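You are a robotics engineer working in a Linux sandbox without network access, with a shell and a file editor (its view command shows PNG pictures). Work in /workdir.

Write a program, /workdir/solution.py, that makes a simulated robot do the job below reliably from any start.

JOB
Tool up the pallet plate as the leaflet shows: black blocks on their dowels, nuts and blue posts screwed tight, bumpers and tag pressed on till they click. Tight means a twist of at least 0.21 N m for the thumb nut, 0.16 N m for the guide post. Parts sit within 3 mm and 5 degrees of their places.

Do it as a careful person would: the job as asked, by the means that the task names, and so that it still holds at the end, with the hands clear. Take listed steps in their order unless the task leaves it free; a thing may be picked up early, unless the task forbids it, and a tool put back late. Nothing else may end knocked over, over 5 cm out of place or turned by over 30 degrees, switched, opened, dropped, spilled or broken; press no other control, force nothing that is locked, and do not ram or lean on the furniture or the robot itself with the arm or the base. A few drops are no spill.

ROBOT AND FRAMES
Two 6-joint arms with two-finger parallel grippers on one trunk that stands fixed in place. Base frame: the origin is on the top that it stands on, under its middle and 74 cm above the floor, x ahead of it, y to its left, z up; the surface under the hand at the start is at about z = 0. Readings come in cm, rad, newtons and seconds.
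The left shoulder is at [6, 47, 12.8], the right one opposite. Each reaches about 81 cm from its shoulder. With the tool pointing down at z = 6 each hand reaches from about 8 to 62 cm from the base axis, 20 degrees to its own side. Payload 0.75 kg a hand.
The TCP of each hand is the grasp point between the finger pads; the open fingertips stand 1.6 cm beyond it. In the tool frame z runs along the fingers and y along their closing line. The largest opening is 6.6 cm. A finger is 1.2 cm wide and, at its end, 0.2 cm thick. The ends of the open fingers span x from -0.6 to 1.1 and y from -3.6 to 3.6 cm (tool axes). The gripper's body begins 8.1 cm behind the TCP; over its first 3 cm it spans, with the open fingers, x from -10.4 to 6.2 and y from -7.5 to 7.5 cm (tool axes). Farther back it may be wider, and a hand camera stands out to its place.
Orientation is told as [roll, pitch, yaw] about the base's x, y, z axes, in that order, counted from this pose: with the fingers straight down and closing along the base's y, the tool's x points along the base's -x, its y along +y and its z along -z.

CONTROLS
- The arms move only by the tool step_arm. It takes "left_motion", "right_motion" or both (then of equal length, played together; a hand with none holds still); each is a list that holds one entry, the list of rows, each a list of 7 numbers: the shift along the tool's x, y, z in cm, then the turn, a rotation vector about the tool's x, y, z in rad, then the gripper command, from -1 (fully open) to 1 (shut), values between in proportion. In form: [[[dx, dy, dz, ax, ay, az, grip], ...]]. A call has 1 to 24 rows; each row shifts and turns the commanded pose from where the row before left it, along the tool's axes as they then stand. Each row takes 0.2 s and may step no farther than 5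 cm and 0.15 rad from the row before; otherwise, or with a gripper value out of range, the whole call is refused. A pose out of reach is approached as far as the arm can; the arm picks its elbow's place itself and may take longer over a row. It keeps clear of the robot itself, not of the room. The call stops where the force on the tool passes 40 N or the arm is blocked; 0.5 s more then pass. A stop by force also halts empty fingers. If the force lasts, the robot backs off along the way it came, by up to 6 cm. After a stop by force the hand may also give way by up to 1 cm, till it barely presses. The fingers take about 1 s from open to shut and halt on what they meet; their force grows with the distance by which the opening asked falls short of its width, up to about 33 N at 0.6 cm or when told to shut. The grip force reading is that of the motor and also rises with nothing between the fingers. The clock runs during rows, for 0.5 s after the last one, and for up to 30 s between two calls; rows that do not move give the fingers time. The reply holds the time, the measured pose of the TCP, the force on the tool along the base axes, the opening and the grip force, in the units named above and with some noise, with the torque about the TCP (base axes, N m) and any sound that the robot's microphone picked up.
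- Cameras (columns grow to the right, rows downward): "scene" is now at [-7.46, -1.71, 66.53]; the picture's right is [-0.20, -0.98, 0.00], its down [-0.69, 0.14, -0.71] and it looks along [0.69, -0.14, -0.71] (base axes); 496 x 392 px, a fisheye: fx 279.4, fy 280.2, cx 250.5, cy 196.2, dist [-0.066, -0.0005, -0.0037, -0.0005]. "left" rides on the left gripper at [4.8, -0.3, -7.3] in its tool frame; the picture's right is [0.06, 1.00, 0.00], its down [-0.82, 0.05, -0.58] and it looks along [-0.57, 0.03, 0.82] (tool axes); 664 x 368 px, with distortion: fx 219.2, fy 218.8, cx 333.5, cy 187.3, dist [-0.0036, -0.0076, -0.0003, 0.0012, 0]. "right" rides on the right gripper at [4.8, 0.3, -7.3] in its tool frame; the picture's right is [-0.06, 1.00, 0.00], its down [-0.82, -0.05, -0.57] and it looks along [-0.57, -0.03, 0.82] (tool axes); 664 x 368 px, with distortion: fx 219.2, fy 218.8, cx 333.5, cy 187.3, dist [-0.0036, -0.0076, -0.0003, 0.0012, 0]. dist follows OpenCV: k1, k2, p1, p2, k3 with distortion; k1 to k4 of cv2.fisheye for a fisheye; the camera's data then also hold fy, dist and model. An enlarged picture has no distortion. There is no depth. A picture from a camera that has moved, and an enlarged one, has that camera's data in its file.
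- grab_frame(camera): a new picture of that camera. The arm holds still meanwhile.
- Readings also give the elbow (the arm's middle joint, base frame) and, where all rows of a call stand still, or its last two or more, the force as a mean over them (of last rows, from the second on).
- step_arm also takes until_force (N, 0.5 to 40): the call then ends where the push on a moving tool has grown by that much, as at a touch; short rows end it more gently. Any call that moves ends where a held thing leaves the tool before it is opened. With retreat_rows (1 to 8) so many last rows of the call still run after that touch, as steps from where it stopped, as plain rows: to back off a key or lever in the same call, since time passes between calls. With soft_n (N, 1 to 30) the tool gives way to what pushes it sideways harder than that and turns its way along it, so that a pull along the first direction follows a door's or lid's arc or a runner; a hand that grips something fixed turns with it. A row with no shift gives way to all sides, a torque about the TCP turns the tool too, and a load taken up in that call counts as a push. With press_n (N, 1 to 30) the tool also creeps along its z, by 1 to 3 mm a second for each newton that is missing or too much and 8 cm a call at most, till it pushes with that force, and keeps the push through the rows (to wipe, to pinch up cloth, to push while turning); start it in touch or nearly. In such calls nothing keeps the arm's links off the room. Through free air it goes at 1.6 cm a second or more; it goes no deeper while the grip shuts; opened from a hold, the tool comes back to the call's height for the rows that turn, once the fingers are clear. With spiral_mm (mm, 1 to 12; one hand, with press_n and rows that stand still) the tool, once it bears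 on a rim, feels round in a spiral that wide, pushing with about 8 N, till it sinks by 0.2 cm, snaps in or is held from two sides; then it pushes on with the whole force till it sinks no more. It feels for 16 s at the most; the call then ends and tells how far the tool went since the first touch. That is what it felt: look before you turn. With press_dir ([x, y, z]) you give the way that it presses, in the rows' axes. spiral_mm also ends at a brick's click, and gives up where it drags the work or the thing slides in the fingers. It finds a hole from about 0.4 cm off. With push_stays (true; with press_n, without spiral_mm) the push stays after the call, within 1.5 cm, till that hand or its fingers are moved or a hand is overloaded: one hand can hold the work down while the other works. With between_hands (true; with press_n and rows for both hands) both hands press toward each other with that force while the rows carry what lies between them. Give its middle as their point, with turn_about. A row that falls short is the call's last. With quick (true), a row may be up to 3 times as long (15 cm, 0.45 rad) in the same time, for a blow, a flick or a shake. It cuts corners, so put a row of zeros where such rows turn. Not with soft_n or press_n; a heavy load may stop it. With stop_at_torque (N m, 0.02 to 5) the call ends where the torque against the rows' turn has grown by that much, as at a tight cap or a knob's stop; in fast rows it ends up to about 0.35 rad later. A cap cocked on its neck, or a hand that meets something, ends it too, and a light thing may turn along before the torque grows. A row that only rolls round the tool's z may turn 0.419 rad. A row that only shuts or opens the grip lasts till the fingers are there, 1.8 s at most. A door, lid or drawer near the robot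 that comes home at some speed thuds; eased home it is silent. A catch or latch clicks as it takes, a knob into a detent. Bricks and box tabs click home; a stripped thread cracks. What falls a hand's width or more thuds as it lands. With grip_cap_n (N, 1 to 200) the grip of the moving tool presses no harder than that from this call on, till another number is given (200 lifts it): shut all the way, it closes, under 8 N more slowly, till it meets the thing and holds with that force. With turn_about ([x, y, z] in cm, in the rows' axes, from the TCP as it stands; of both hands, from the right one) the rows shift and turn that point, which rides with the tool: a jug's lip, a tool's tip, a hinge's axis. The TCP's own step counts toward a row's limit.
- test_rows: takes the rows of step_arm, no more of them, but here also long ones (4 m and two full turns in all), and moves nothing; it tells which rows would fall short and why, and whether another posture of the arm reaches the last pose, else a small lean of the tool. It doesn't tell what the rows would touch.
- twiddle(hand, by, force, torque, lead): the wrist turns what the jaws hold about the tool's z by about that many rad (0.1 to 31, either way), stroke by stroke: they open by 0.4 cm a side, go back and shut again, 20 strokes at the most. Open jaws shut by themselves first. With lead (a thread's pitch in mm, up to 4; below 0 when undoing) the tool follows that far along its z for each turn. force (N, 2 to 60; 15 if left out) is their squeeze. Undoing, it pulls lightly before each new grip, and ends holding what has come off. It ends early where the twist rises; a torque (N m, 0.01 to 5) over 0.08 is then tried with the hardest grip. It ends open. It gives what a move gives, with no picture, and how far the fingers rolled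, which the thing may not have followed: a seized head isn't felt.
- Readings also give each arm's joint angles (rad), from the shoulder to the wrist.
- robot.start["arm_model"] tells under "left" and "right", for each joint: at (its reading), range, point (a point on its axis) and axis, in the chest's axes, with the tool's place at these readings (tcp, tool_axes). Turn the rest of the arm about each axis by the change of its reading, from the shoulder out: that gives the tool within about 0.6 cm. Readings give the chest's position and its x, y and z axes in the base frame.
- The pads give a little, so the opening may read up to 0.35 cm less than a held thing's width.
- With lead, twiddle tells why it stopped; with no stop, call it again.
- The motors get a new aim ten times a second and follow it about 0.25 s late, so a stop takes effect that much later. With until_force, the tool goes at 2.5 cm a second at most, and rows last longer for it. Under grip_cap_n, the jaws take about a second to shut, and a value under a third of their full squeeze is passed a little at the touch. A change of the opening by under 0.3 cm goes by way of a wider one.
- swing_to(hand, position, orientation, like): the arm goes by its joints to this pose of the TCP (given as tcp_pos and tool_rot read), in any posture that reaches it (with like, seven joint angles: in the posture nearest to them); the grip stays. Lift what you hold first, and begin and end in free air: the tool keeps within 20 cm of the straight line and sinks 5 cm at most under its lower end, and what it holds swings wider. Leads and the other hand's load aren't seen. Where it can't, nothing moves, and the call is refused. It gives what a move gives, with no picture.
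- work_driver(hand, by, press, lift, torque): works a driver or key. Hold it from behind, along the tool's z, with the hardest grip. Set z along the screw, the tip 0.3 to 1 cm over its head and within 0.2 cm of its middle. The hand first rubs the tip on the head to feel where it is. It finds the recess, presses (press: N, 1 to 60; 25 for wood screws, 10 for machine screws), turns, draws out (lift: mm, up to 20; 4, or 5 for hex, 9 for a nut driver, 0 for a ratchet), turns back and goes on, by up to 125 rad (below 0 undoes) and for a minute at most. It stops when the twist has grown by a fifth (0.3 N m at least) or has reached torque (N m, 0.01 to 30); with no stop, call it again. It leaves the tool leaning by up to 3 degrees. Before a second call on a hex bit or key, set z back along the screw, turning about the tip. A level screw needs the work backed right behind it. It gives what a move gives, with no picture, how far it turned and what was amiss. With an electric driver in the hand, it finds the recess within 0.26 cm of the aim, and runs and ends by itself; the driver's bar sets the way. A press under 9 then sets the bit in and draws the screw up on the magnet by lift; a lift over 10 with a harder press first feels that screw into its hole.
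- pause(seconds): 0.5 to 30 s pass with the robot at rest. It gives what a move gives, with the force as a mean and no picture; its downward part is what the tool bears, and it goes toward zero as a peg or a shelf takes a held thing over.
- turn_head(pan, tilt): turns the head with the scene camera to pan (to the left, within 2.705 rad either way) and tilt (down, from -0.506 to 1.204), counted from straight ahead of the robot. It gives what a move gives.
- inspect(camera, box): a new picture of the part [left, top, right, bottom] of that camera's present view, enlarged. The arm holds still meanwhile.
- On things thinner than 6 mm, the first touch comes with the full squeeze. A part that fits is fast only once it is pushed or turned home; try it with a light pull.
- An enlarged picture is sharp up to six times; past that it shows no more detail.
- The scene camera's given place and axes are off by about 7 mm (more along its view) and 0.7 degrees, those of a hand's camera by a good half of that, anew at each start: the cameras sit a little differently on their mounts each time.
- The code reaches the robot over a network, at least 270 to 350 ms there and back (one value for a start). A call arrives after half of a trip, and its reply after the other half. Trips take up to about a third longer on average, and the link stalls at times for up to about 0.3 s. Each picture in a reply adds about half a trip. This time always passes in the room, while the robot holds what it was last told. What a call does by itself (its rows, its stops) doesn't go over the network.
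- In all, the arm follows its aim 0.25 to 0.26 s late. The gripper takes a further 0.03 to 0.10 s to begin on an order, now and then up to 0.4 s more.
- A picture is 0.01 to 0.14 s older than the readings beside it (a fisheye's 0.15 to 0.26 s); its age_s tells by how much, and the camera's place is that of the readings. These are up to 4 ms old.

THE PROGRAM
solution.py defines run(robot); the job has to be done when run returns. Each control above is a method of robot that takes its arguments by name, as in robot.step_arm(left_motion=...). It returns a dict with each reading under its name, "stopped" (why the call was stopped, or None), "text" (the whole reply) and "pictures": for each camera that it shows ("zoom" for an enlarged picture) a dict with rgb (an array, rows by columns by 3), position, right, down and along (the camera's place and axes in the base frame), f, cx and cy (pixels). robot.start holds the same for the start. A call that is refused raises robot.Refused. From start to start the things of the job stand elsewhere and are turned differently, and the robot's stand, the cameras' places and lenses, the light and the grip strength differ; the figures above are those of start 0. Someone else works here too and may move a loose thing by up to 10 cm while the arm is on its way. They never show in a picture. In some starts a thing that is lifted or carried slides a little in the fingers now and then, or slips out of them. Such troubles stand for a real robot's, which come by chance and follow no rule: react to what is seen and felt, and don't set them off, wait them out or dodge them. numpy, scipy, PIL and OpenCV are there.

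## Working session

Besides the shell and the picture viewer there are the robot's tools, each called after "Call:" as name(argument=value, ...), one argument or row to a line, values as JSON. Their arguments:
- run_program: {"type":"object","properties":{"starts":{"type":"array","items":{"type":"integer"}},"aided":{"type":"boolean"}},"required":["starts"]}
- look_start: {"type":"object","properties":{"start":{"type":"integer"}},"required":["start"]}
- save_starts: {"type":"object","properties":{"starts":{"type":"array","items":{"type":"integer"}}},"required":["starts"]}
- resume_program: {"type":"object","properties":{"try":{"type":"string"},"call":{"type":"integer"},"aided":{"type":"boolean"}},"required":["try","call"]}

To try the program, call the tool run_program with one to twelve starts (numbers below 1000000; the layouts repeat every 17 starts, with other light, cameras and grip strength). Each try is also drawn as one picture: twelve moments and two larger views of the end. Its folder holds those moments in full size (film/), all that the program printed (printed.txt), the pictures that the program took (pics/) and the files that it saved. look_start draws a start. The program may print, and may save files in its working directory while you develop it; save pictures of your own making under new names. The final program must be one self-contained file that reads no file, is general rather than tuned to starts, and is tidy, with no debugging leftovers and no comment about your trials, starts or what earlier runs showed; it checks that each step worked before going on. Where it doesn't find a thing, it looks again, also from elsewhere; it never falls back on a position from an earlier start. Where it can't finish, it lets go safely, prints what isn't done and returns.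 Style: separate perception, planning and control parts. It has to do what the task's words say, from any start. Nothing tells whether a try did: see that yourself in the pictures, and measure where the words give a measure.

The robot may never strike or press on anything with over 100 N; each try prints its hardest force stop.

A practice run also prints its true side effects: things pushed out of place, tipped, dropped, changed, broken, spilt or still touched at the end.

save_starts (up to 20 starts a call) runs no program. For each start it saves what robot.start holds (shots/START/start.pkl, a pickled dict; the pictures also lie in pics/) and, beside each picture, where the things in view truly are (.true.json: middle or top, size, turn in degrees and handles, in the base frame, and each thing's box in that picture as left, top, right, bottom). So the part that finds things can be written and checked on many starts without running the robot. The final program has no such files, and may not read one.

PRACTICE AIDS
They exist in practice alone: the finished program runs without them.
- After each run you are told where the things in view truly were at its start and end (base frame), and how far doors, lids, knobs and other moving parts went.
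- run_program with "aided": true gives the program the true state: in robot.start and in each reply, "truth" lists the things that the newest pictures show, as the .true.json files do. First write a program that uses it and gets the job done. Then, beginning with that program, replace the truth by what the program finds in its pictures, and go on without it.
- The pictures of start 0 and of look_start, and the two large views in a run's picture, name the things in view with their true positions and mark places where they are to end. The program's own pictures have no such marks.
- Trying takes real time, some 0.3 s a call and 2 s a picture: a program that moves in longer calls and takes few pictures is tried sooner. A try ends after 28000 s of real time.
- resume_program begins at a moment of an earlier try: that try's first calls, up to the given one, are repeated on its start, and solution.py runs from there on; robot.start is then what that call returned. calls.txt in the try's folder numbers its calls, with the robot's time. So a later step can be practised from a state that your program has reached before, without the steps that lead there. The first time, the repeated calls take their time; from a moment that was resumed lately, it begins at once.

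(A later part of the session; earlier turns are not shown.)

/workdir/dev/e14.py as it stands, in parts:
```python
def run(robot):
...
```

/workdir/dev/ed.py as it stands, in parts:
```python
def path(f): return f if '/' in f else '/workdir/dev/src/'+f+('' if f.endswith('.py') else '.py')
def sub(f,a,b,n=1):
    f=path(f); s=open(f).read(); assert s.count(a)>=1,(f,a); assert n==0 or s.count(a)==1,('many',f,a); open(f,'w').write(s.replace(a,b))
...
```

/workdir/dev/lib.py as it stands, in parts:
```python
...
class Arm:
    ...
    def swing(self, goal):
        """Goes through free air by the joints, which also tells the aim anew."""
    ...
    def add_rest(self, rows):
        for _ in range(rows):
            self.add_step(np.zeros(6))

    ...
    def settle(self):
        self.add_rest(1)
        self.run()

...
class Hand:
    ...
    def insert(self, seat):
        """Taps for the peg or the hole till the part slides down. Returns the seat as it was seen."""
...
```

```bash
cd /workdir; cat dev/src/70_arm.py dev/src/75_calibrate.py
```

```text
# ======================================================================================
# Control: one arm
# ======================================================================================

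def read_tool(reply, hand):
    turn = Rotation.from_euler("xyz", reply[hand + "_tool_rot"]).as_rotvec()
    return pose_of(reply[hand + "_tcp_pos"], turn) @ TOOL_DOWN


def zoom_box(pixels, size, least):
    """The part of a picture that holds these pixels and is at least so wide."""
    low, high = pixels.min(axis=0), pixels.max(axis=0)
    half = np.minimum(np.maximum((high - low) / 2, least / 2 * size / size[0]), size / 2)
    middle = np.clip((low + high) / 2, half, size - half)
    return [int(round(value)) for value in (*(middle - half), *(middle + half))]


class Arm:
    """Moves a tool to true poses. A joint sags and sticks short of its aim, so each aim is set
    beyond the goal by the joint's friction band and against its sag. What error is left is
    trimmed out from the readings. The `add_` methods gather rows, and `run` plays them."""

    BAND = np.array([4.5, 10.0, 8.0, 1.5, 1.5, 5.0]) * 1e-3
    SAG = np.array([0.017, 0.009])

    def __init__(self, robot, hand):
        self.robot, self.hand = robot, hand
        start = robot.start
        chest = pose_of(start["chest position"])
        chest[:3, :3] = Rotation.from_matrix(np.transpose(start["chest axes"])).as_matrix()
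        self.chain = Chain(start["arm_model"][hand], chest)
        self.side = np.sign(self.chain.shoulder[1])
        self.lens = View(start["pictures"][hand])
        self.calibration = Calibration(self.chain, inverse(read_tool(start, hand)) @ self.lens.read)
        self.grip = -1.0
        self.rows = []
        self.clicked = False
        self.reply = self.joints = None
        self.aim = self.goal = self.heading = self.trim = None
        self.note(start)
        self.lose_aim()

    @property
    def tool(self):
        return self.calibration.tool(self.joints)

    @property
    def wanted(self):
        return self.calibration.tool(self.goal)

    @property
    def opening(self):
        return self.reply[self.hand + "_width"]

    @property
    def push(self):
        """The force with which the tool bears down, with the joints' friction."""
        return self.reply[self.hand + "_contact_force"][2]

    @property
    def twist(self):
        """The torque with which the wrist turns clockwise, seen from above, with its own friction."""
        return self.reply[self.hand + "_ft_torque"][2]

    @property
    def roll(self):
        """The wrist's turn about the tool's z from the middle of its range."""
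        return self.goal[5] * self.chain.handedness[5]

    def note(self, reply):
        self.reply = reply
        for sound in re.findall(r"snap|click|pop", " ".join(re.findall(r"heard:.*", reply["text"]))):
            self.clicked = sound != "pop"
        told = np.array(reply[self.hand + "_joint angles"])[Chain.JOINTS]
        solved = self.chain.solve(read_tool(reply, self.hand), told)
        self.joints = told if solved is None else solved
        return reply

    def command(self, goal):
        sag = np.r_[0, self.SAG * self.chain.leverage(goal), 0, 0, 0]
        return self.chain.forward(goal - sag + self.BAND * self.heading + self.trim)

    def lose_aim(self):
        """A call that is stopped leaves an aim that holds the tool about where it is."""
        self.goal, self.heading, self.trim = self.joints, np.zeros(6), np.zeros(6)
        self.aim = self.command(self.joints)

    def swing(self, goal):
        """Goes through free air by the joints, which also tells the aim anew."""
        self.heading, self.trim = np.clip((goal - self.joints) / 0.01, -1, 1), np.zeros(6)
        aim = self.command(goal)
        turn = Rotation.from_matrix((aim @ TOOL_DOWN)[:3, :3]).as_euler("xyz")
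        try:
            self.note(self.robot.swing_to(hand=self.hand, position=aim[:3, 3].tolist(), orientation=turn.tolist(),
                                          like=np.insert(goal, 2, 0).tolist()))
        except self.robot.Refused:
            self.add_aim(aim)
            self.run()
        self.aim, self.goal = aim, goal
        self.expect_free_air()

    def expect_free_air(self):
        if self.reply["stopped"]:
            self.lose_aim()
            raise Setback("the arm was " + self.reply["stopped"])

    def joints_for(self, pose):
        joints = self.calibration.joints(pose, self.goal)
        if joints is None:
            raise Setback("a pose is out of reach")
        return joints

    def could_pass(self, postures, opening):
        """Whether the robot, which keeps clear of itself, would let the arm pass through these postures."""
        aims = [self.aim, *map(self.command, [*np.linspace(self.goal, postures[0], 8)[1:-1], *postures])]
        rows = [[*twist_of(inverse(first) @ second).tolist(), grip_for(opening)] for first, second in zip(aims, aims[1:])]
        text = self.robot.test_rows(**{self.hand + "_motion": [rows]})["text"]
        short = re.findall(r"\d+", " ".join(re.findall(r"fall short: row ([\d, ]+)", text)))
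        return all(int(row) <= len(rows) - len(postures) for row in short)

    def add_step(self, step):
        self.rows.append([*map(float, step), self.grip])
        self.aim = self.aim @ from_twist(step)

    def add_aim(self, aim):
        start = self.aim
        step = twist_of(inverse(start) @ aim)
        pieces = int(max(np.linalg.norm(step[:3]) / 4.9, np.linalg.norm(step[3:]) / 0.148)) + 1
        for k in range(1, pieces + 1):
            self.add_step(twist_of(inverse(self.aim) @ start @ from_twist(step * k / pieces)))

    def add_path(self, path, lead_on=True):
        """One row for each of these true poses. With `lead_on` the aims make up for the friction."""
        goals = [self.goal]
        for pose in path:
            goals.append(self.calibration.joints(pose, goals[-1]))
            if goals[-1] is None:
                raise Setback("a pose is out of reach")
        for goal in goals[1:]:
            self.heading = np.clip(self.heading + (goal - self.goal) / 1.5e-3, -1, 1) * lead_on
            self.goal = goal
            self.add_aim(self.command(goal))

    def add_ease(self):
        """Takes the push off whatever the tool bears on."""
        self.goal, self.heading, self.trim = self.joints, np.zeros(6), np.zeros(6)
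        self.add_aim(self.command(self.goal))

    def add_rest(self, rows):
        for _ in range(rows):
            self.add_step(np.zeros(6))

    def add_roll(self, angle, pace=0.41):
        rows = int(abs(angle) / pace) + 1
        for _ in range(rows):
            self.add_step(np.r_[0, 0, 0, 0, 0, angle / rows])
        self.goal = self.goal + np.r_[0, 0, 0, 0, 0, angle] * self.chain.handedness

    def add_opening(self, opening):
        self.grip = grip_for(opening)
        self.add_rest(1)

    def run(self, **options):
        """Plays the gathered rows, in as many calls as it takes, till one is stopped."""
        rows, self.rows = self.rows, []
        for first in range(0, len(rows), 24):
            reply = self.note(self.robot.step_arm(**{self.hand + "_motion": [rows[first:first + 24]]}, **options))
            if reply["stopped"] or "press_n" in options:
                self.lose_aim()
                break
        return self.reply

    def follow(self, path, **options):
        self.add_path(path)
        return self.run(**options)

    def go(self, *poses, pace=1.5):
        """Moves through free air, straight from pose to pose."""
        self.follow(paced([self.wanted, *poses], pace))
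        self.expect_free_air()

    def settle(self):
        self.add_rest(1)
        self.run()

    def set_opening(self, opening):
        self.add_opening(opening)
        return self.run()

    def wrist_turn(self, point, shift):
        """The turn of the wrist's joints, which hardly stick, that shifts a point of the tool sideways."""
        rates = self.chain.jacobian(self.joints)
        sweep = (rates[:3] + cross(rates[3:].T, self.tool[:3, :3] @ point).T)[:2, 3:5]
        return np.r_[0, 0, 0, np.linalg.solve(sweep.T @ sweep + 4 * np.eye(2), sweep.T @ shift), 0]

    def poise(self, goal):
        """Comes to a pose from above, so that every joint is ready to go on down."""
        self.swing(self.joints_for(raised(goal, 1.3)))
        self.go(goal, pace=0.8)

    def sink(self, goal, point, steered, pace=0.25):
        """Goes straight down to a pose in steps, till it is there or is held up. While a point of
        the tool is more than `steered` above its goal, the wrist keeps it on its line. Returns the
        track of that point, counted from its goal."""
        target = apply(goal, point)
        track, asked = [apply(self.tool, point) - target], [0.0]
        while track[-1][2] > 0.06:
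            if track[-1][2] > steered:
                self.trim -= self.wrist_turn(point, np.clip(track[-1][:2], -0.3, 0.3))
            step = np.clip(track[-1][2], 0.15, pace if track[-1][2] > steered else 1.4 * pace)
            self.follow([raised(self.wanted, -step)])
            self.expect_free_air()
            track.append(apply(self.tool, point) - target)
            asked.append(asked[-1] + step)
            lags = np.array(asked) + np.array(track)[:, 2]
            lag = lags[-1] - lags[-4:].min()
            if (lag > 0.3 and self.push > 4) or (lag > 0.15 and self.push > 9) or lags[-1] - lags.min() > 1.2:
                break
        print('      sink', *[(t * 10).round(1) for t in track[-5:]], 'F', self.push, 't', self.reply['t'])  # dbg
        return np.array(track)

    def press(self, force):
        """Pushes straight down with so many newtons, then eases off."""
        self.add_rest(3)
        self.run(press_n=force, press_dir=(-self.aim[2, :3]).tolist())
        self.settle()

    def look(self, box=None, points=None, least=100):
        """An enlarged picture of this part of the hand camera's view, or of these points."""
        if box is None:
            self.lens.pose = self.tool @ self.calibration.mount
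            box = zoom_box(self.lens.project(points), self.lens.size, least)
        view = View(self.robot.inspect(camera=self.hand, box=box)["pictures"]["zoom"])
        view.pose = self.tool @ self.calibration.mount
        for piece in Fingers(self.opening).pieces():
            outline = np.clip(view.project(apply(self.tool, piece)), -4000, 4000)
            cv2.fillConvexPoly(view.blind, cv2.convexHull(np.round(outline).astype(np.int32)), 1)
        view.blind = cv2.dilate(view.blind, np.ones((5, 5), np.uint8))
        return view


class Head:
    PIVOT, REACH, HEIGHT, LOWEST = np.array([-18.5, 0]), 9.5, 65, 1.2

    def __init__(self, robot):
        self.robot = robot
        self.lens = View(robot.start["pictures"]["scene"])

    def look(self, place, span):
        """An enlarged picture that takes in so many cm about a place."""
        x, y = np.array(place[:2]) - self.PIVOT
        ahead, below = np.hypot(x, y) - self.REACH, self.HEIGHT - place[2]
        down = np.arctan2(below, ahead)
        self.robot.turn_head(pan=float(np.arctan2(y, x)), tilt=float(min(down, self.LOWEST)))
        middle = self.lens.centre + (0, self.lens.focal * max(down - self.LOWEST, 0))
        half = self.lens.focal * np.arctan2(span / 2, np.hypot(ahead, below)) / 1.19
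        box = np.clip([middle - half, middle + half], 0, self.lens.size).round().astype(int)
        return View(self.robot.inspect(camera="scene", box=box.ravel().tolist())["pictures"]["zoom"])


def calibrate(arm, plate):
    """Learns where the tool and its camera truly are, from the fingers and the plate as the camera sees them."""
    calibration = arm.calibration
    stations = [(-3, 9, 17, 0), (-2, 13, 17, -1.57), (-2, 5, 11, 0.87), (-1, 4, 10, -0.87), (-9, 17, 17, -0.7),
                (-5, 6, 16, -0.3), (-4, 12, 15, -1.1), (-3, 7, 12, 0.4), (-6, 10, 14, -0.5), (-2, 9, 13, 0.2)]
    for x, y, z, yaw in stations:
        arm.swing(arm.joints_for(plate @ tool_at(x, arm.side * y, z - PLATE_TOP, arm.side * yaw)))
        arm.settle()
        if calibration.seat is None:
            view = arm.look([215, 85, 455, 215])
            view.pose, view.blind = calibration.mount, np.zeros_like(view.blind)
            seat, score = find_fingers(view, arm.opening)
            if score > 0.6:
                calibration.seat = seat
                refit(calibration)
            print("fingers", seat, round(score, 2))  # dbg
        view, known = arm.look([60, 0, 604, 300]), len(calibration.sightings)
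        spread = np.r_[[1.1] * 3, [0.05] * 3] * max(0.4 ** known, 0.2)
        fit = find_plate(view, plate, spread, view.pose, 25 if known else 60)
        print("station", fit and (round(fit.score, 2), fit.count))  # dbg
        if fit and fit.score > 0.35:
            calibration.add_sighting(arm.joints, plate @ inverse(fit.pose) @ view.pose, fit.information)
            refit(calibration)
        if len(calibration.sightings) >= 5 and calibration.seat is not None:
            return
    raise Setback(f"the {arm.hand} hand's camera does not make out the plate")
```

```bash
cd /workdir; cat dev/src/80_hand.py
```

```text
# ======================================================================================
# Control: a hand that fetches parts and fits them
# ======================================================================================

def around(part, margin):
    """Points that span a part and so many cm of its surroundings."""
    hull = apply(part.pose, part.shape.hull)
    return np.vstack([hull + (x, y, 0) for x in (-margin, margin) for y in (-margin, margin)])


class Hand:
    """An arm at work in the world. `grasp` is the pose of the held part in the tool's frame."""

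    WIDE = [60, 0, 604, 300]
    SURE = 0.35
    ROLL_END = 2.85

    def __init__(self, arm, world):
        self.arm, self.world = arm, world
        self.part = self.grasp = self.width = None
        self.home = tool_at(32, arm.side * 49, 28, 0)

    def planner(self, part=None):
        return Planner(self.arm.calibration, self.world, part or self.part)

    @property
    def held(self):
        """The pose of the part in the hand."""
        return self.arm.tool @ self.grasp

    def holding_at(self, pose):
        """The tool's pose that gives the held part this one."""
        return pose @ inverse(self.grasp)

    def offset(self, seat):
        """Where the held part's foot is, counted from its seat."""
        return self.held[:3, 3] - seat[:3, 3]

    # Moving about

    def travel(self, goal, opening=None):
        arm, planner = self.arm, self.planner()
        posture = planner.posture(goal)
        if posture is None:
            raise Setback("a pose is out of reach")
        way = planner.way(arm.goal, posture, max(arm.opening, opening or 0), self.part and (self.part.shape, self.grasp))
        if opening is not None:
            arm.grip = grip_for(opening)
        arm.trim[:] = 0
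        arm.go(*way, pace=3.0)

    def rise(self, height, pace=1.5):
        planner, start = self.planner(), self.arm.wanted
        poses = [planner.within_reach(raised(start, step)) for step in np.linspace(0, height, int(height) + 2)[1:]]
        self.arm.go(*(pose for pose in poses if pose is not None), pace=pace)

    def park(self):
        if np.linalg.norm(self.arm.tool[:3, 3] - self.home[:3, 3]) > 5:
            self.travel(self.home, OPEN)

    # Fetching

    def look_round(self, place, yaw, height):
        """Notes the parts that the hand's camera sees about a place."""
        self.travel(self.planner().lookout(place, yaw, height), OPEN)
        view = self.arm.look(self.WIDE)
        keep('round', view)  # dbg
        refresh(view, self.world)
        return view

    def measure(self, part, radius):
        """Finds a part close to where it is believed to be, or strikes it off."""
        view = self.arm.look(points=around(part, radius))
        fit = find_standing(view, part, self.world.others(part), radius)
        show('measure ' + part.kind, view, fit, part.shape, part.pose)  # dbg
        if fit.score < self.SURE:
            self.world.lose(part)
            raise Setback("it is not where it was seen")
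        part.pose = upright(*fit.pose[:3, 3], yaw_of(fit.pose))

    def locate(self, part, grip):
        """Looks at a part and its neighbours from above."""
        self.look_round(part.place, yaw_of(part.pose @ grip @ TOOL_DOWN), max(14, part.shape.height + 5))
        self.measure(part, 3.0)

    def can_take(self, part, grip):
        """Asks the robot whether the fingers would get down there, with a little to spare."""
        planner = self.planner(part)
        tool = shifted(part.pose @ grip, (*-0.15 * planner.outward(part.place), -0.3))
        postures = [joints for height in (6, 4.5, 3, 1.5, 0) if (joints := planner.posture(raised(tool, height))) is not None]
        if postures and self.arm.could_pass(postures, opening_for(part.shape, grip)):
            return True
        part.barred_grips.append(part.pose @ grip)
        return False

    def take(self, part, grip):
        arm, planned = self.arm, part.pose
        hover = raised(planned @ grip, max(part.shape.height - grip[2, 3] + 4.5, 3.5))
        hover = self.planner().within_reach(hover)
        if hover is None:
            raise Setback("it is out of reach")
        self.travel(hover, opening_for(part.shape, grip))
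        self.measure(part, 1.5)
        change = twist_of(inverse(planned) @ part.pose)
        if np.linalg.norm(change[:2]) > 1.2 or abs(change[5]) > 0.2:
            raise Setback("it has moved")
        tool = part.pose @ grip
        part.failed_grips.append(tool)
        arm.go(raised(tool, part.shape.height - grip[2, 3] + 2.5), raised(tool, 2.05), pace=1.0)
        arm.poise(raised(tool, 0.75))
        if arm.sink(tool, np.array([0, 0, 0.8]), 0)[-1, 2] > 0.3:
            raise Setback("the fingers do not get down to it")
        arm.set_opening(0)
        self.part, self.grasp, self.width = part, inverse(arm.tool) @ part.pose, breadth(part.shape, grip)
        self.grasp[1, 3] = 0
        if abs(arm.opening - self.width + 0.1) > 0.4:
            self.release()
            raise Setback("the fingers have not closed on it")
        part.failed_grips.clear()
        self.rise(2.5, pace=1.0)
        self.check_hold()

    def has_lost_hold(self):
        self.arm.settle()
        return self.arm.opening < self.width - 0.5

    def forget(self):
        """Returns the part that is no longer held, with the pose that it last had."""
        part, self.part.pose, self.part = self.part, self.held, None
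        return part

    def withdraw(self):
        """Goes straight up and clear of a part that has left the fingers, and takes it to stand below them."""
        part = self.forget()
        part.pose = upright(*part.place[:2], self.world.level(part.place), yaw_of(part.pose))
        self.rise(max(part.place[2] + part.shape.height + 5 - self.arm.tool[2, 3], 1))

    def check_hold(self):
        """Measures how the part sits in the fingers."""
        arm, part = self.arm, self.part
        if arm.opening < self.width - 0.5:
            raise Setback("it has left the fingers")
        view = arm.look(points=apply(self.held, part.shape.hull), least=170)
        fit = find_held(view, part.shape, self.held, arm.tool)
        show('held ' + part.kind, view, fit, part.shape, self.held)  # dbg
        if fit.score > 0.25:
            self.grasp = inverse(arm.tool) @ fit.pose
        part.pose = self.held
        print('     grasp', self.grasp[:3, 3], np.degrees(self.grasp[:2, 2]).round(1), arm.opening)  # dbg

    def release(self):
        arm, part = self.arm, self.forget()
        arm.add_rest(1)
        arm.set_opening(min(self.width + 1.2, OPEN))
        self.rise(max(part.shape.height - self.grasp[2, 3] + 4.5, 3.5))

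    def put_down(self, pose):
        """Stands the held part on the bench or the plate."""
        arm, part = self.arm, self.part
        self.travel(self.holding_at(raised(pose, 2.3)))
        self.check_hold()
        arm.poise(self.holding_at(raised(pose, 0.9)))
        arm.sink(self.holding_at(raised(pose, -0.7)), self.grasp[:3, 3], 1.0)
        if self.offset(pose)[2] > 0.35:
            arm.press(6)
        if self.offset(pose)[2] > 0.45:
            self.world.fixtures.append(Thing("snag", pose))
            raise Setback("something is in the way where it was to be set down")
        arm.add_ease()
        self.release()
        part.pose = upright(*part.place[:2], pose[2, 3], yaw_of(part.pose))

    def let_go(self):
        """Lowers the held part onto whatever is below it, and opens the fingers."""
        try:
            self.arm.sink(raised(self.arm.tool, -self.held[2, 3] - 1), self.grasp[:3, 3], np.inf)
        finally:
            self.arm.add_ease()
            self.release()

    # Mounting

    def mount(self, seat):
        arm, part, fastening = self.arm, self.part, self.part.handling.fastening
        mounting = self.planner().mounting(inverse(self.grasp), seat)
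        if mounting is None:
            raise Setback("it cannot be brought to its seat as it is held")
        seen = self.insert(mounting[1])
        if fastening == "screw":
            self.screw(seen)
        if fastening == "click":
            arm.press(20)
        else:
            arm.add_ease()
        screwed_home = fastening == "screw" and abs(self.offset(seen)[2]) < 0.2
        self.release()
        if fastening == "click" and not arm.clicked:
            self.press_on(part, seen)
        if not (screwed_home or (fastening == "click" and arm.clicked)):
            self.check_seated(part, seen)
        part.pose, part.mounted = mounting[1], True

    def sight(self, seat, number):
        """Looks at the seat from beside it, with the part out of the way. Returns it as seen from there."""
        arm, part = self.arm, self.part
        targets, pose = self.world.targets(part.shape, seat)
        stands = self.planner().stands(seat, self.grasp, arm.opening, apply(pose, targets.hull))
        self.travel(stands[2 * number % len(stands)])
        self.check_hold()
        arm.settle()
        close, wide = arm.look(points=apply(pose, targets.hull), least=150), arm.look([90, 0, 574, 270])
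        seat = find_seat(wide, close, self.world, seat, targets, pose, (part.shape, self.held))
        self.travel(self.holding_at(raised(seat, part.handling.entry + 2.2)))
        return seat

    def insert(self, seat):
        """Taps for the peg or the hole till the part slides down. Returns the seat as it was seen."""
        arm, handling = self.arm, self.part.handling
        search, turn = Search(), 0.0
        turns_to_try = itertools.cycle([0.018, -0.018, 0, 0.035, -0.035, 0])
        down = min(handling.rest + 0.45, (handling.rest + handling.entry) / 2)
        for tap in range(20):
            if tap % 4 == 0:
                seen = self.sight(seat, tap // 4)
            aim = shifted(seen, (*search.best(), 0)) @ upright(0, 0, 0, turn)
            arm.clicked = False
            arm.poise(self.holding_at(raised(aim, handling.entry + 0.9)))
            track = arm.sink(self.holding_at(raised(aim, -0.3)), self.grasp[:3, 3], handling.entry + 0.3)
            self.check_hold()
            if not arm.clicked and down < self.offset(seen)[2] < handling.entry - 0.2:
                arm.press(15 if handling.fastening == "click" else 10)
                self.check_hold()
            height = self.offset(seen)[2]
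            touch = search.best() + track[np.argmax(track[:, 2] < track[-1, 2] + 0.1), :2]
            print('   tap', tap, 'aim', (search.best() * 10).round(1), turn, 'touch', (touch * 10).round(1), 'at', (self.offset(seen) * 10).round(1))  # dbg
            if height < down or (arm.clicked and handling.fastening == "click"):
                return seen
            on_top = height > handling.entry - 0.25
            if on_top:
                search.missed(touch)
            if handling.period and (tap % 3 == 2 or not on_top):
                turn = next(turns_to_try)
            arm.add_ease()
            arm.go(raised(arm.wanted, handling.entry + 1.2 - height), pace=0.8)
        raise Setback("it does not go onto its seat")

    def press_on(self, part, seat):
        """Presses a part that sits on its peg with the shut fingers till it clicks."""
        arm, tips = self.arm, np.array([0.38, 0, 1.6])
        top = tool_at(*apply(seat, (0, 0, part.shape.height)), yaw_of(arm.wanted @ TOOL_DOWN)) @ pose_of(-tips)
        arm.set_opening(0)
        for force in (22, 30):
            arm.poise(raised(top, 1.2))
            arm.sink(raised(top, -0.3), tips, 0.9)
            arm.press(force)
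            arm.go(raised(top, 3.5))
            if arm.clicked:
                break
        arm.set_opening(OPEN)

    def regrip(self, seat):
        """Takes a new, upright grip on a screwed part, with the wrist turned all the way back."""
        arm, handling = self.arm, self.part.handling
        foot = upright(*seat[:2, 3], self.held[2, 3])
        hold = min(handling.holds, key=lambda hold: abs(hold - self.grasp[2, 3]))
        arm.add_opening(self.width + 0.8)
        arm.trim[:5] -= 0.5 * (arm.joints - arm.goal)[:5]
        arm.add_path([foot @ grip_of(handling, hold, yaw_of(arm.wanted @ TOOL_DOWN))], lead_on=False)
        arm.add_roll(-self.ROLL_END - arm.roll)
        arm.add_opening(0)
        arm.run()
        self.grasp = inverse(arm.tool) @ foot
        if arm.opening < self.width - 0.5:
            raise Setback("it has left the fingers")

    def screw(self, seat):
        """Runs a part down its thread stroke by stroke, and tightens it."""
        arm, axis = self.arm, pose_of(self.held[:3, 3])
        angles = np.arange(0.13, self.ROLL_END - arm.roll, 0.13)
        arm.add_path([axis @ upright(0, 0, 0, -angle) @ inverse(axis) @ arm.wanted for angle in angles], lead_on=False)
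        arm.run(stop_at_torque=0.2)
        idle = [arm.twist]
        print('   first stroke', (self.offset(seat) * 10).round(1), arm.twist, arm.reply[arm.hand + '_contact_force'])  # dbg
        for _ in range(14):
            self.regrip(seat)
            arm.add_roll(self.ROLL_END - arm.roll, 0.41 if self.offset(seat)[2] > 0.2 else 0.2)
            arm.run(stop_at_torque=0.15)
            print('   stroke', round(arm.roll, 2), (self.offset(seat) * 10).round(1), self.grasp[:3, 3], arm.twist, arm.reply[arm.hand + '_contact_force'], arm.reply['t'])  # dbg
            if not arm.reply["stopped"] and arm.twist < np.median(idle) + 0.12:
                idle.append(arm.twist)
            elif self.tighten(seat, np.median(idle)):
                self.check_hold()
                return
        raise Setback("it does not get tight")

    def tighten(self, seat, idle):
        """Turns on slowly till the twist is well over the one asked, or the fingers slip.
        `idle` is the reading while the part turns freely."""
        arm, tight = self.arm, self.part.handling.tight
        most = 0
        for _ in range(3):
            self.regrip(seat)
            twists = [0]
            while arm.roll < self.ROLL_END - 0.15 and most < 1.4 * tight:
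                arm.add_roll(0.12, 0.045)
                arm.add_rest(2)
                arm.run()
                arm.expect_free_air()
                twists.append(arm.twist - idle)
                most = max(most, twists[-1])
                if max(twists) > 0.1 and len(twists) - np.argmax(twists) > 4:
                    break
            print('   tighten', np.round(twists, 2), 'idle', idle, (self.offset(seat) * 10).round(1), arm.opening)  # dbg
            if most >= 1.4 * tight or max(twists) < 0.1:
                break
        return most > 1.05 * tight

    def check_seated(self, part, seat):
        arm = self.arm
        for _ in range(2):
            view = arm.look(points=apply(seat, part.shape.hull), least=250)
            fit = fit_shape([view], part.shape, seat, np.r_[[0.3] * 3, [0.02] * 3],
                            others=self.world.others(part), reach=view.focal / 40)
            show('seated', view, fit, part.shape, seat)  # dbg
            if fit.score > self.SURE and np.linalg.norm(fit.pose[:3, 3] - seat[:3, 3]) < 0.4 and tilt_of(fit.pose) < 0.08:
                return
            self.travel(self.planner().lookout(seat[:3, 3], yaw_of(arm.wanted @ TOOL_DOWN) + 1, arm.wanted[2, 3] + 2))
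        raise Setback("it is not seen in its place")
```

```bash
cd /workdir; cat dev/src/90_job.py; cat dev/harness.py; cat dev/mk.sh dev/t6.py dev/replay.py dev/ed.py
```

```text
# ======================================================================================
# The job
# ======================================================================================

@dataclass
class Plan:
    worth: float
    grip: np.ndarray = None
    hand: Hand = None
    part: Thing = None
    method: callable = None


class Job:
    TRIES = 10
    TILES = [(42, 42), (42, 14), (42, -14), (42, -42), (14, -33), (14, 0), (14, 33)]

    def __init__(self, robot):
        self.robot = robot  # dbg
        self.world, self.head = World(), Head(robot)
        self.hands = [Hand(Arm(robot, name), self.world) for name in ("left", "right")]

    def use(self, hand):
        """Gets the other hand out of the way."""
        for other in self.hands:
            if other is not hand:
                other.park()
        return hand

    def prepare(self):
        """Finds the plate, the leaflet and the parts, and calibrates both arms."""
        world = self.world
        for hand in self.hands:
            hand.arm.swing(hand.arm.joints_for(hand.home))
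        world.furnish(self.locate_plate(), [hand.arm.chain.shoulder for hand in self.hands])
        self.locate_leaflet()
        for place in self.TILES:
            self.scan(place, 56)
        for hand in self.hands:
            calibrate(hand.arm, world.plate)
            hand.arm.swing(hand.arm.joints_for(hand.home))
        refit(*(hand.arm.calibration for hand in self.hands))
        for hand in self.hands: print(hand.arm.calibration.values)  # dbg
        self.seek()

    def locate_plate(self):
        for x, y in ((28, 0), (30, 8), (30, -8), (22, 0), (36, 0)):
            view, guess = self.head.look((x, y, 0), 68), upright(x, y, PLATE_TOP)
            fit = find_plate(view, guess, np.array([4, 4, 1.5, 0.01, 0.01, 0.15]), guess, 75)
            print('plate', fit and (round(fit.score, 2), fit.count, twist_of(fit.pose)))  # dbg
            if fit and fit.score > 0.4:
                return upright(*view.on_level(view.project(fit.pose[:3, 3]), PLATE_TOP), yaw_of(fit.pose))
        raise Setback("the plate is not to be seen")

    def locate_leaflet(self):
        plate = self.world.plate
        fits = (find_leaflet(self.head.look(apply(plate, (24, y, 8)), 76), plate) for y in (0, 10, -10))
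        fit = next((fit for fit in fits if fit.score > 0.4), None)
        if fit is None:
            raise Setback("the leaflet is not to be seen")
        stand = fit.pose @ inverse(SHEET)
        self.world.fixtures += [Thing("leaflet", fit.pose), Thing("leaflet stand", upright(*stand[:2, 3], 0, yaw_of(stand)))]

    def scan(self, place, span):
        view = self.head.look((*place[:2], 0), span)
        keep('tile', view)  # dbg
        self.world.note(find_parts(view, self.world))

    def seek(self):
        """Looks for the parts that are missing, beginning where one was lost: with the head, with the
        hands where the head cannot see, with the head more closely, and with the hands everywhere."""
        world, eye = self.world, self.head.lens.eye
        print('   seek', world.missing(), [(p.kind, p.place.round()) for p in world.parts if world.shortfall(p.kind) < 0], self.robot.t)  # dbg
        last_seen = [part.place for part in world.lost if part.kind in world.missing()][-1:]
        origin = (last_seen or [world.fixture("post holder").place])[0]
        spots, tiles = (world.spots(step, origin) for step in (3, 16))
        spots = spots[~hidden(eye, spots + (0, 0, 2.5), placed(world.fixtures), -0.1)]
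        self.seek_by_head(last_seen, 40)
        self.seek_by_hand(spots[np.linalg.norm(spots - origin, axis=1) < 12 * len(last_seen)])
        self.seek_by_head(self.TILES * len(last_seen), 56)
        self.seek_by_hand(spots[hidden(eye, spots + (0, 0, 1), placed(world.parts), 0.5)], 4)
        self.seek_by_head(tiles, 32)
        self.seek_by_hand(spots)
        print('   sought', world.missing(), self.robot.t)  # dbg

    def seek_by_head(self, places, span):
        for place in places:
            if self.world.missing():
                self.use(None)
                self.scan(place, span)

    def seek_by_hand(self, spots, most_looks=99):
        world = self.world
        for _ in range(most_looks):
            if not len(spots) or not world.missing():
                break
            spot, spots = spots[0], spots[1:]
            hand = min(self.hands, key=lambda hand: np.linalg.norm(hand.arm.chain.shoulder - spot))
            try:
                view = self.use(hand).look_round(spot, yaw_of(hand.planner().facing(pose_of(spot)) @ TOOL_DOWN), 18)
            except Setback:
                spots = spots[np.linalg.norm(spots - spot, axis=1) > 5]
                continue
            shown = view.sees(view.project(spots), 30) & ~hidden(view.eye, spots + (0, 0, 1), placed(world.parts), 1)
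            spots = spots[~shown | (np.linalg.norm(spots - spot, axis=1) > 14)]

    def choose(self, parts, method):
        """The best hand, part and grip by one of the planner's methods."""
        plans = [Plan(*options[0], hand, part, method) for hand in self.hands for part in parts
                 if (options := method(hand.planner(part), part.pose))]
        return max(plans, key=lambda plan: plan.worth, default=Plan(-np.inf))

    def pick_up(self, plan):
        """Looks at the part from close by, plans the grip anew and takes it."""
        hand, part = self.use(plan.hand), plan.part
        hand.locate(part, plan.grip)
        for worth, grip in plan.method(hand.planner(part), part.pose):
            if worth > min(plan.worth, Planner.AMPLE) - 0.8 and hand.can_take(part, grip):
                print('   plan', hand.arm.hand, part.kind, part.place.round(1), round(plan.worth, 2), round(worth, 2), twist_of(grip @ TOOL_DOWN).round(2), 'barred', len(part.barred_grips))  # dbg
                hand.take(part, grip)
                return hand
        raise Setback("it is harder to get at than it seemed")

    def fetch(self, kind, seat):
        """Returns a hand that holds a part of this kind and can bring it to the seat. If need be,
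        the part is first moved to a better spot, or a neighbour is taken out of the way."""
        for _ in range(5):
            if self.world.shortfall(kind) > 0:
                self.seek()
            parts = self.world.loose(kind)
            parts = [part for part in parts if self.world.level(part.place) == PLATE_TOP] or parts
            if not parts:
                raise Setback("it is not to be found")
            direct = self.choose(parts, partial(Planner.direct_grips, seat=seat))
            relay = self.choose(parts, Planner.any_grips) if direct.worth < 0.3 else direct
            if relay.worth < -1.6:
                self.clear_way(parts[0])
            elif relay.worth > direct.worth + 1:
                print('   relay')  # dbg
                self.set_aside(self.pick_up(relay), seat)
            else:
                return self.pick_up(direct)
        raise Setback("no hand can bring it to its seat")

    def clear_way(self, part):
        """Moves the loose neighbour that hinders most."""
        def hindrance(other):
            return min(other.shape.height, 10) + other.shape.radius + 5 - part.apart(other)

        print('   clear way')  # dbg
        for other in sorted(self.world.parts, key=hindrance, reverse=True):
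            if other is not part and not other.mounted and hindrance(other) > 0:
                plan = self.choose([other], Planner.any_grips)
                if plan.worth > -1:
                    return self.set_aside(self.pick_up(plan), self.world.next_seat(other.kind))
        part.failed_grips.clear()
        raise Setback("no hand can take it")

    def set_aside(self, hand, seat):
        """Has a hand stand its part on a free spot, if it can on one from which it is easily mounted."""
        planner, takers = hand.planner(), [taker.planner(hand.part) for taker in self.hands]
        takers = [taker for taker in takers if taker.posture(taker.facing(seat)) is not None]
        options = []
        for spot in planner.free_spots((16, 0)):
            if planner.posture(planner.facing(raised(spot, 6))) is None:
                continue
            if seating := planner.seating(inverse(hand.grasp), spot, min(hand.part.handling.period, np.pi)):
                worths = [worth for taker in takers for worth, _ in taker.direct_grips(seating[1], seat)]
                options.append((min(seating[0], max(worths, default=-9)), seating[1]))
                if options[-1][0] > Planner.AMPLE or len(options) > 15:
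                    break
        if not options:
            raise Setback("there is no free spot for it")
        hand.put_down(best_of(options)[1])

    def recover(self):
        """Leaves both hands empty."""
        for hand in self.hands:
            if hand.part and hand.has_lost_hold():
                hand.withdraw()
            elif hand.part:
                hand.rise(2 + hand.part.handling.entry)
                self.set_aside(hand, self.world.next_seat(hand.part.kind))

    def persist(self, task, tries):
        """Tries a task till it works out, whatever goes wrong in it."""
        for _ in range(tries):
            try:
                self.recover()
                task()
                return True
            except Exception as trouble:
                print(f"A setback: {trouble}.")
                if not isinstance(trouble, Setback): print(traceback.format_exc())  # dbg
                dump(self)  # dbg
        return False

    def work(self):
        """Takes the leaflet's steps in their order, as far as they work out."""
        if not self.persist(self.prepare, 2):
            return
        for kind, place in STEPS:
            seat = self.world.plate @ place
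            print('==', kind, seat[:3, 3], 't', self.robot.t)  # dbg
            dump(self)  # dbg
            if not self.persist(lambda: self.fetch(kind, seat).mount(seat), self.TRIES):
                return

    def finish(self):
        """Stands down whatever is still held, and takes the hands clear."""
        for hand in self.hands:
            if hand.part and not self.persist(self.recover, 2):
                with suppress(Setback):
                    hand.let_go()
        if self.world.plate is not None:
            self.persist(lambda: self.use(None), 3)


def run(robot):
    job = Job(robot)
    job.work()
    job.finish()
    undone = job.world.undone()
    print("Not done: " + ", ".join(kind for kind, _ in undone) + "." if undone else "The plate is tooled up.")
# dev-only helpers appended for experiments
import pickle, time as _time
np.set_printoptions(precision=3, suppress=True, linewidth=200)
import builtins,traceback
def print(*a,**k):
    with open('log.txt','a') as f: builtins.print(*a,file=f,**k)
def brief(t):
    for a,b in (('; the commanded pose is now the measured one','; RESET'),(' tool went since the first touch',' went'),('it sank and bears again, or is held from two sides','SANK'),(' (left hand)',''),(' (right hand)','')): t=t.replace(a,b)
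    return t
class Rec:
    """Logs every call."""
    def __init__(s, robot, verbose=True):
        s._r=robot; s.start=robot.start; s.Refused=robot.Refused; s.n=0; s.verbose=verbose; s.truth={}; s.f=open('calls.pkl','wb')
        s._dump(('start',{},robot.start))
    def _dump(s,x):
        name,kw,r=x
        r=dict(r); r['pictures']={k:{a:(b if a!='rgb' else cv2.imencode('.png',b)[1]) for a,b in p.items()} for k,p in r.get('pictures',{}).items()}
        pickle.dump((name,kw,r),s.f); s.f.flush()
    def __getattr__(s,name):
        def call(**kw):
            try: r=getattr(s._r,name)(**kw)
            except s.Refused as e: s._dump((name,kw,{'refused':str(e)})); print('   REFUSED',name,e); raise
            s.t=r.get('t',getattr(s,'t',0)); s.n+=1; s._dump((name,kw,r)); s.last=r
            known=('t:','left_','right_','chest','head','left joints','right joints','taken')
            extra=[l for l in r['text'].split('\n') if not l.startswith(known+('stops so far',)) and 'an f, cx' not in l]
            if s.verbose and (extra or r['stopped']): print('   [%d %s t=%s]'%(s.n,name,r.get('t')),r['stopped'] if not extra else '',brief(' | '.join(extra)))
            return r
        return call
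_n=[0]
def show(name,view,fit,shape,guess,at=None,others=()):
    _n[0]+=1
    at=guess if at is None else at
    d=twist_of(pose_of(-at[:3,3])@fit.pose@inverse(guess)@pose_of(at[:3,3]))
    print('  #%d %s score %.2f n %d moved'%(_n[0],name,fit.score,fit.count),(d[:3]*10).round(1),np.degrees(d[3:]).round(1))
    img=np.ascontiguousarray(view.rgb[:,:,::-1]); e=Edges(view,shape,fit.pose,others,2)
    if len(e.points):
        for (x,y),s in zip(np.round(e.pixels).astype(int),e.match(fit.pose,0.8)[2]): img[y,x]=(0,255,0) if s>0.3 else (0,0,255)
    cv2.putText(img,'%d %s %.2f'%(_n[0],name,fit.score),(4,16),0,0.55,(0,255,255),1,cv2.LINE_AA)
    cv2.imwrite('fit%03d.jpg'%_n[0],img,[1,92])
    with open('views.pkl','ab') as f: pickle.dump(dict(name=name,rgb=cv2.imencode('.png',view.rgb)[1],f=view.focal,centre=view.centre,pose=view.pose,blind=cv2.imencode('.png',view.blind)[1],fit=fit.pose,guess=guess,score=fit.score),f)
KINDS={'long nest bar':'long bar','short nest bar':'short bar','locating pin':'pin','low stop block':'low block','tall rest block':'tall block','thumb nut':'nut','guide post':'post','corner bumper':'bumper','data tag':'tag'}
def truth_list(r):
    t=r.get('truth') or []
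    return t['things'] if isinstance(t,dict) else t
def keep(name,view):
    _n[0]+=1
    with open('views.pkl','ab') as f: pickle.dump(dict(name=name,rgb=cv2.imencode('.png',view.rgb)[1],f=view.focal,centre=view.centre,pose=view.pose,blind=cv2.imencode('.png',view.blind)[1],truth=truth_list(_robot[0].last),plate=_robot[1].world.plate),f)
_robot=[]
def dump(job):
    w=job.world
    with open('world.pkl','ab') as f: pickle.dump(dict(t=job.robot.t,n=job.robot.n,plate=w.plate,parts=[(p.kind,p.pose,p.mounted) for p in w.parts],fixtures=[(p.kind,p.pose) for p in w.fixtures],cal=[h.arm.calibration.values for h in job.hands],joints=[h.arm.joints for h in job.hands]),f)
def run(robot):
    robot=Rec(robot); _robot.append(robot); c0=_time.process_time()
    try:
        job=Job(robot); _robot.append(job); job.work(); job.finish(); undone=job.world.undone(); print('UNDONE',[k for k,_ in undone],'t',robot.t,'cpu',round(_time.process_time()-c0))
    except Exception: print(traceback.format_exc())
#!/bin/bash
# usage: mk.sh files... -> solution.py = lib + harness + files
cd /workdir; python3 dev/build.py; cat dev/lib.py dev/harness.py "$@" > solution.py; python3 -m py_compile solution.py
import sys; sys.path.insert(0,'dev')
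from replay import *
import lib
def world(run,k=0):
    f=open(f'/workdir/runs/{run}/world.pkl','rb')
    for _ in range(k+1): d=pickle.load(f)
    w=lib.World(); w.plate=d['plate']; w.fixtures=[lib.Thing(a,b) for a,b in d['fixtures']]; w.parts=[lib.Thing(a,b,c) for a,b,c in d['parts']]
    return w,d
if __name__=='__main__':
    V=views('021_start7'); w,_=world('021_start7'); w.parts=[]
    v=unpack(V[4])
    o=lib.overlay_standing
    def oo(view,world,ev,kind,pixel):
        r=o(view,world,ev,kind,pixel); print(kind,pixel,round(r[0],2),r[1][:2,3]); return r
    lib.overlay_standing=oo
    print([(p.kind,p.place) for p in lib.find_parts(v,w)])
"""replay(run, hook): reruns that run's own solution.py on its logged replies; hook(name,view,fit,shape,guess,others) for each show()."""
import os,sys,pickle,io,contextlib,tempfile
from util import *
class Done(BaseException): pass
class Refused(Exception): pass
class Replay:
    Refused=Refused
    def __init__(s,run):
        s.f=open(f'/workdir/runs/{run}/calls.pkl','rb'); s.start=s._next()[2]
    def _next(s):
        try: c=pickle.load(s.f)
        except Exception: raise Done()
        r=c[2]
        if 'pictures' in r: r['pictures']={k:pic(r,k) for k in r['pictures']}
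        return c
    def __getattr__(s,name):
        def call(**kw):
            c=s._next(); assert c[0]==name,(c[0],name)
            if 'refused' in c[2]: raise Refused(c[2]['refused'])
            return c[2]
        return call
def replay(run,hook=None,src=None,quiet=True):
    ns={'__name__':'sol'}; import types; m=types.ModuleType('sol'); sys.modules['sol']=m; ns=m.__dict__
    exec(compile(open(src or f'/workdir/runs/{run}/solution.py').read(),'sol','exec'),ns)
    if hook: ns['show']=hook
    cwd=os.getcwd(); os.chdir(tempfile.mkdtemp())
    try:
        with contextlib.redirect_stdout(io.StringIO() if quiet else sys.stdout): ns['run'](Replay(run))
    except Done: pass
    except Exception as e: print('ended',repr(e))
    finally: os.chdir(cwd)
    return ns
def pack(name,view,pose,guess,extra=None):
    return dict(name=name,rgb=cv2.imencode('.png',view.rgb)[1],f=view.focal,centre=view.centre,pose=view.pose,blind=cv2.imencode('.png',view.blind)[1],fit=pose,guess=guess,extra=extra)
def unpack(d):
    import lib
    P=d['pose']; v=lib.View(dict(rgb=cv2.imdecode(d['rgb'],1),f=d['f'],cx=d['centre'][0],cy=d['centre'][1],right=P[:3,0],down=P[:3,1],along=P[:3,2],position=P[:3,3]))
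    v.blind=cv2.imdecode(d['blind'],0); return v
def views(run):
    out=[]
    with open(f'/workdir/runs/{run}/views.pkl','rb') as f:
        while True:
            try: out.append(pickle.load(f))
            except Exception: return out
if __name__=='__main__':
    for run in sys.argv[1:]:
        f=open(f'/workdir/runs/{run}/views.pkl','wb')
        replay(run,lambda name,view,fit,shape,guess,at=None,others=():pickle.dump(pack(name,view,fit.pose,guess),f)); f.close()
def path(f): return f if '/' in f else '/workdir/dev/src/'+f+('' if f.endswith('.py') else '.py')
def sub(f,a,b,n=1):
    f=path(f); s=open(f).read(); assert s.count(a)>=1,(f,a); assert n==0 or s.count(a)==1,('many',f,a); open(f,'w').write(s.replace(a,b))
def between(f,a,b,new):
    f=path(f); s=open(f).read(); i=s.index(a); j=s.index(b,i) if b else len(s); open(f,'w').write(s[:i]+new+s[j:])
```

```bash
cd /workdir; rm -rf dev/src_023; cp -r dev/src dev/src_023; python3 - <<'E'
import sys; sys.path.insert(0,'dev')
from ed import *
sub('70_arm','''        """Pushes straight down with so many newtons, then eases off."""
        self.add_rest(3)
        self.run(press_n=force, press_dir=(-self.aim[2, :3]).tolist())
        self.settle()
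''','''        """Pushes straight down with so many newtons, then eases off."""
        self.add_rest(3)
        self.run(press_n=force, press_dir=(-self.aim[2, :3]).tolist())
        self.swing(self.joints)
''')
E
dev/mk.sh; grep -n "plan \|setback\|clear way\|relay\|^==" runs/023_start38/log.txt | head -40; cat dev/t9.py; cat dev/e14.py | head -80; cat dev/util.py
```

```text
71:== tag [22.072  5.033  1.2  ] t 89.4
76:   plan left tag [42.8 50.2  0.1] 2.14 2.14 [0.3  0.   1.87 0.   0.   0.  ] barred 0
91:== bumper [38.653 22.105  1.2  ] t 143.7
92:   relay
97:   plan right bumper [ 24.9 -26.5   0.1] 2.1 2.1 [0.08 0.29 2.05 0.   0.   1.31] barred 0
108:   plan left bumper [13.1  8.2  0.1] 2.14 2.14 [-0.   -0.3   2.05  0.    0.   -1.57] barred 0
122:== bumper [21.754 22.288  1.2  ] t 265.1
123:   relay
127:   plan right bumper [ 44.5 -33.3   0.2] 1.45 1.89 [ 0.36 -0.21  2.08  0.04  0.15 -0.52] barred 0
138:   plan left bumper [13.   8.   0.1] 2.14 2.14 [-0.15  0.26  2.05  0.    0.    2.09] barred 0
152:== bumper [ 38.274 -12.913   1.2  ] t 378.0
158:   plan right bumper [ 20.1 -32.    0. ] 1.04 1.13 [-0.08  0.29  2.05  0.    0.    1.83] barred 0
174:== bumper [ 21.375 -12.73    1.2  ] t 465.9
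187:A setback: it is harder to get at than it seemed.
197:A setback: it is harder to get at than it seemed.
203:A setback: it is harder to get at than it seemed.
204:   clear way
208:   plan right tall block [ 26.4 -39.1   0.1] 2.03 2.03 [0.  0.  7.2 0.  0.  0. ] barred 0
221:A setback: it is harder to get at than it seemed.
222:   clear way
223:A setback: no hand can take it.
224:   clear way
225:A setback: no hand can take it.
226:   clear way
227:A setback: no hand can take it.
228:   clear way
229:A setback: no hand can take it.
230:   clear way
231:A setback: no hand can take it.
232:   clear way
233:A setback: no hand can take it.
import sys,re; sys.path.insert(0,'dev')
from util import *
out=pickle.load(open('runs/024_start51/out.pkl','rb'))
rs=np.r_[26,18,np.arange(14.5,9.2,-0.25)]
M={}
for lean,yaw,t in out:
    m=re.search(r'fall short: row (\d+)',t)
    r=9.25 if not m else rs[max(int(m[1])-2,0)]
    why='' if not m else ('b' if 'body' in t else 'j')
    M[round(lean,2),yaw]=(r,why)
leans=sorted({k[0] for k in M})
if __name__=='__main__':
  print('yaw  '+''.join('%7.2f'%l for l in leans))
  for yaw in np.arange(-165,180,15): print('%4d '%yaw+''.join('%6.2f%s'%(M[l,yaw][0],M[l,yaw][1] or ' ') for l in leans))
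  print({re.sub(r'[\d.]+','',t.split('(')[-1])[:70] for _,_,t in out})
def run(robot):
    robot=Rec(robot,False); _robot.append(robot); a=Arm(robot,'right'); a.swing(a.joints_for(tool_at(26,-14,12,0.6))); out=[]
    bearing=1.05
    for lean in np.linspace(-0.9,0.9,13):
        for yaw in np.arange(-165,180,15):
            g=grip_of(HANDLING['bumper'],2.05,np.radians(yaw),lean)
            def P(r): return pose_of((6,-47,0),(0,0,bearing))@pose_of((r,0,0))@g
            poses=[a.aim,P(26),P(18)]+[P(r) for r in np.arange(14.5,9.2,-0.25)]
            rows=[[*map(float,twist_of(inverse(p)@q)),grip_for(3.2)] for p,q in zip(poses,poses[1:])]
            r=robot.test_rows(right_motion=[rows])
            out.append((lean,yaw,r['text']))
    pickle.dump(out,open('out.pkl','wb'))
    a.set_opening(0)
    a.swing(a.joints_for(tool_at(34,-3,12,0.6)))
    for k,(x,y) in enumerate(((34,-1),(24,-1),(22,-8))):
        top=tool_at(x,y,2.8,0.6)
        a.swing(a.joints_for(raised(top,8))); a.poise(raised(top,2.0)); a.sink(raised(top,-2),np.array([0,0,1.6]),9)
        a.press(20); print('pressed',a.tool[:3,3],a.reply['right_contact_force'])
        a.swing(a.joints); print('swung',a.tool[:3,3],a.reply['right_contact_force'],a.reply['stopped'],a.reply['t'])
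        a.settle(); print('rest',a.tool[:3,3],a.reply['right_contact_force'],a.reply['t'])
        a.go(raised(a.wanted,4)); print('up',a.tool[:3,3]-a.wanted[:3,3],a.reply['right_contact_force'])
import pickle,numpy as np,cv2,sys,glob
sys.path.insert(0,'/workdir/dev')
from mont import mont
np.set_printoptions(precision=3,suppress=True,linewidth=170)
def bgr(p): return np.ascontiguousarray(p['rgb'][:,:,::-1])
def load(run): return pickle.load(open(f'/workdir/runs/{run}/log.pkl','rb'))
def draw(view,shape,pose,img=None,scale=2,color=(0,255,0),others=(),crop=None):
    import lib
    if img is None: img=cv2.resize(np.ascontiguousarray(view.rgb[:,:,::-1]),None,fx=scale,fy=scale,interpolation=cv2.INTER_CUBIC)
    e=lib.Edges(view,shape,pose,others,2)
    a=e.match(pose,0.8)[2] if len(e.points) else []
    for p,s in zip(e.pixels,a):
        x,y=np.round((p+0.5)*scale-0.5).astype(int)
        c=color if s>0.3 else (0,0,255)
        if scale>=3: cv2.circle(img,(int(x),int(y)),1,c,-1)
        else: img[y,x]=c
    return img
def calls(run):
    out=[]
    with open(f'/workdir/runs/{run}/calls.pkl','rb') as f:
        while True:
            try: out.append(pickle.load(f))
            except EOFError: break
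            except Exception: break
    return out
def pic(c,key=None):
    r=c[2] if isinstance(c,tuple) else c
    p=dict(r['pictures'][key or list(r['pictures'])[0]]); p['rgb']=cv2.imdecode(p['rgb'],1); return p
def plot(series,size=(330,260),title=''):
    img=np.full((size[1],size[0],3),255,np.uint8)
    allx=np.concatenate([np.asarray(s[0],float) for s in series]); ally=np.concatenate([np.asarray(s[1],float) for s in series])
    x0,x1,y0,y1=allx.min(),allx.max()+1e-9,ally.min(),ally.max()+1e-9
    cols=[(200,0,0),(0,0,220),(0,150,0),(0,140,220),(150,0,150),(100,100,100)]
    def P(x,y): return np.c_[30+(np.asarray(x)-x0)/(x1-x0)*(size[0]-40),size[1]-20-(np.asarray(y)-y0)/(y1-y0)*(size[1]-40)].round().astype(np.int32)
    if y0<0<y1: p=P([x0,x1],[0,0]); cv2.line(img,tuple(map(int,p[0])),tuple(map(int,p[1])),(200,200,200))
    for k,s in enumerate(series):
        p=P(s[0],s[1])
        if len(s)<3: cv2.polylines(img,[p],False,cols[k%6],1,cv2.LINE_AA)
        for q in p: cv2.circle(img,tuple(map(int,q)),2,cols[k%6],-1)
    for t,o in (('%.3g'%y1,(0,20)),('%.3g'%y0,(0,size[1]-20)),('%.3g'%x0,(30,size[1]-4)),('%.3g'%x1,(size[0]-40,size[1]-4)),(title,(80,12))):
        cv2.putText(img,t,o,0,0.4,(0,0,0),1,cv2.LINE_AA)
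    return img
def grid(imgs,cols):
    h=max(i.shape[0] for i in imgs); w=max(i.shape[1] for i in imgs)
    rows=(len(imgs)+cols-1)//cols; out=np.zeros((rows*h,cols*w,3),np.uint8)
    for k,i in enumerate(imgs): out[k//cols*h:k//cols*h+i.shape[0],k%cols*w:k%cols*w+i.shape[1]]=i
    return out
```

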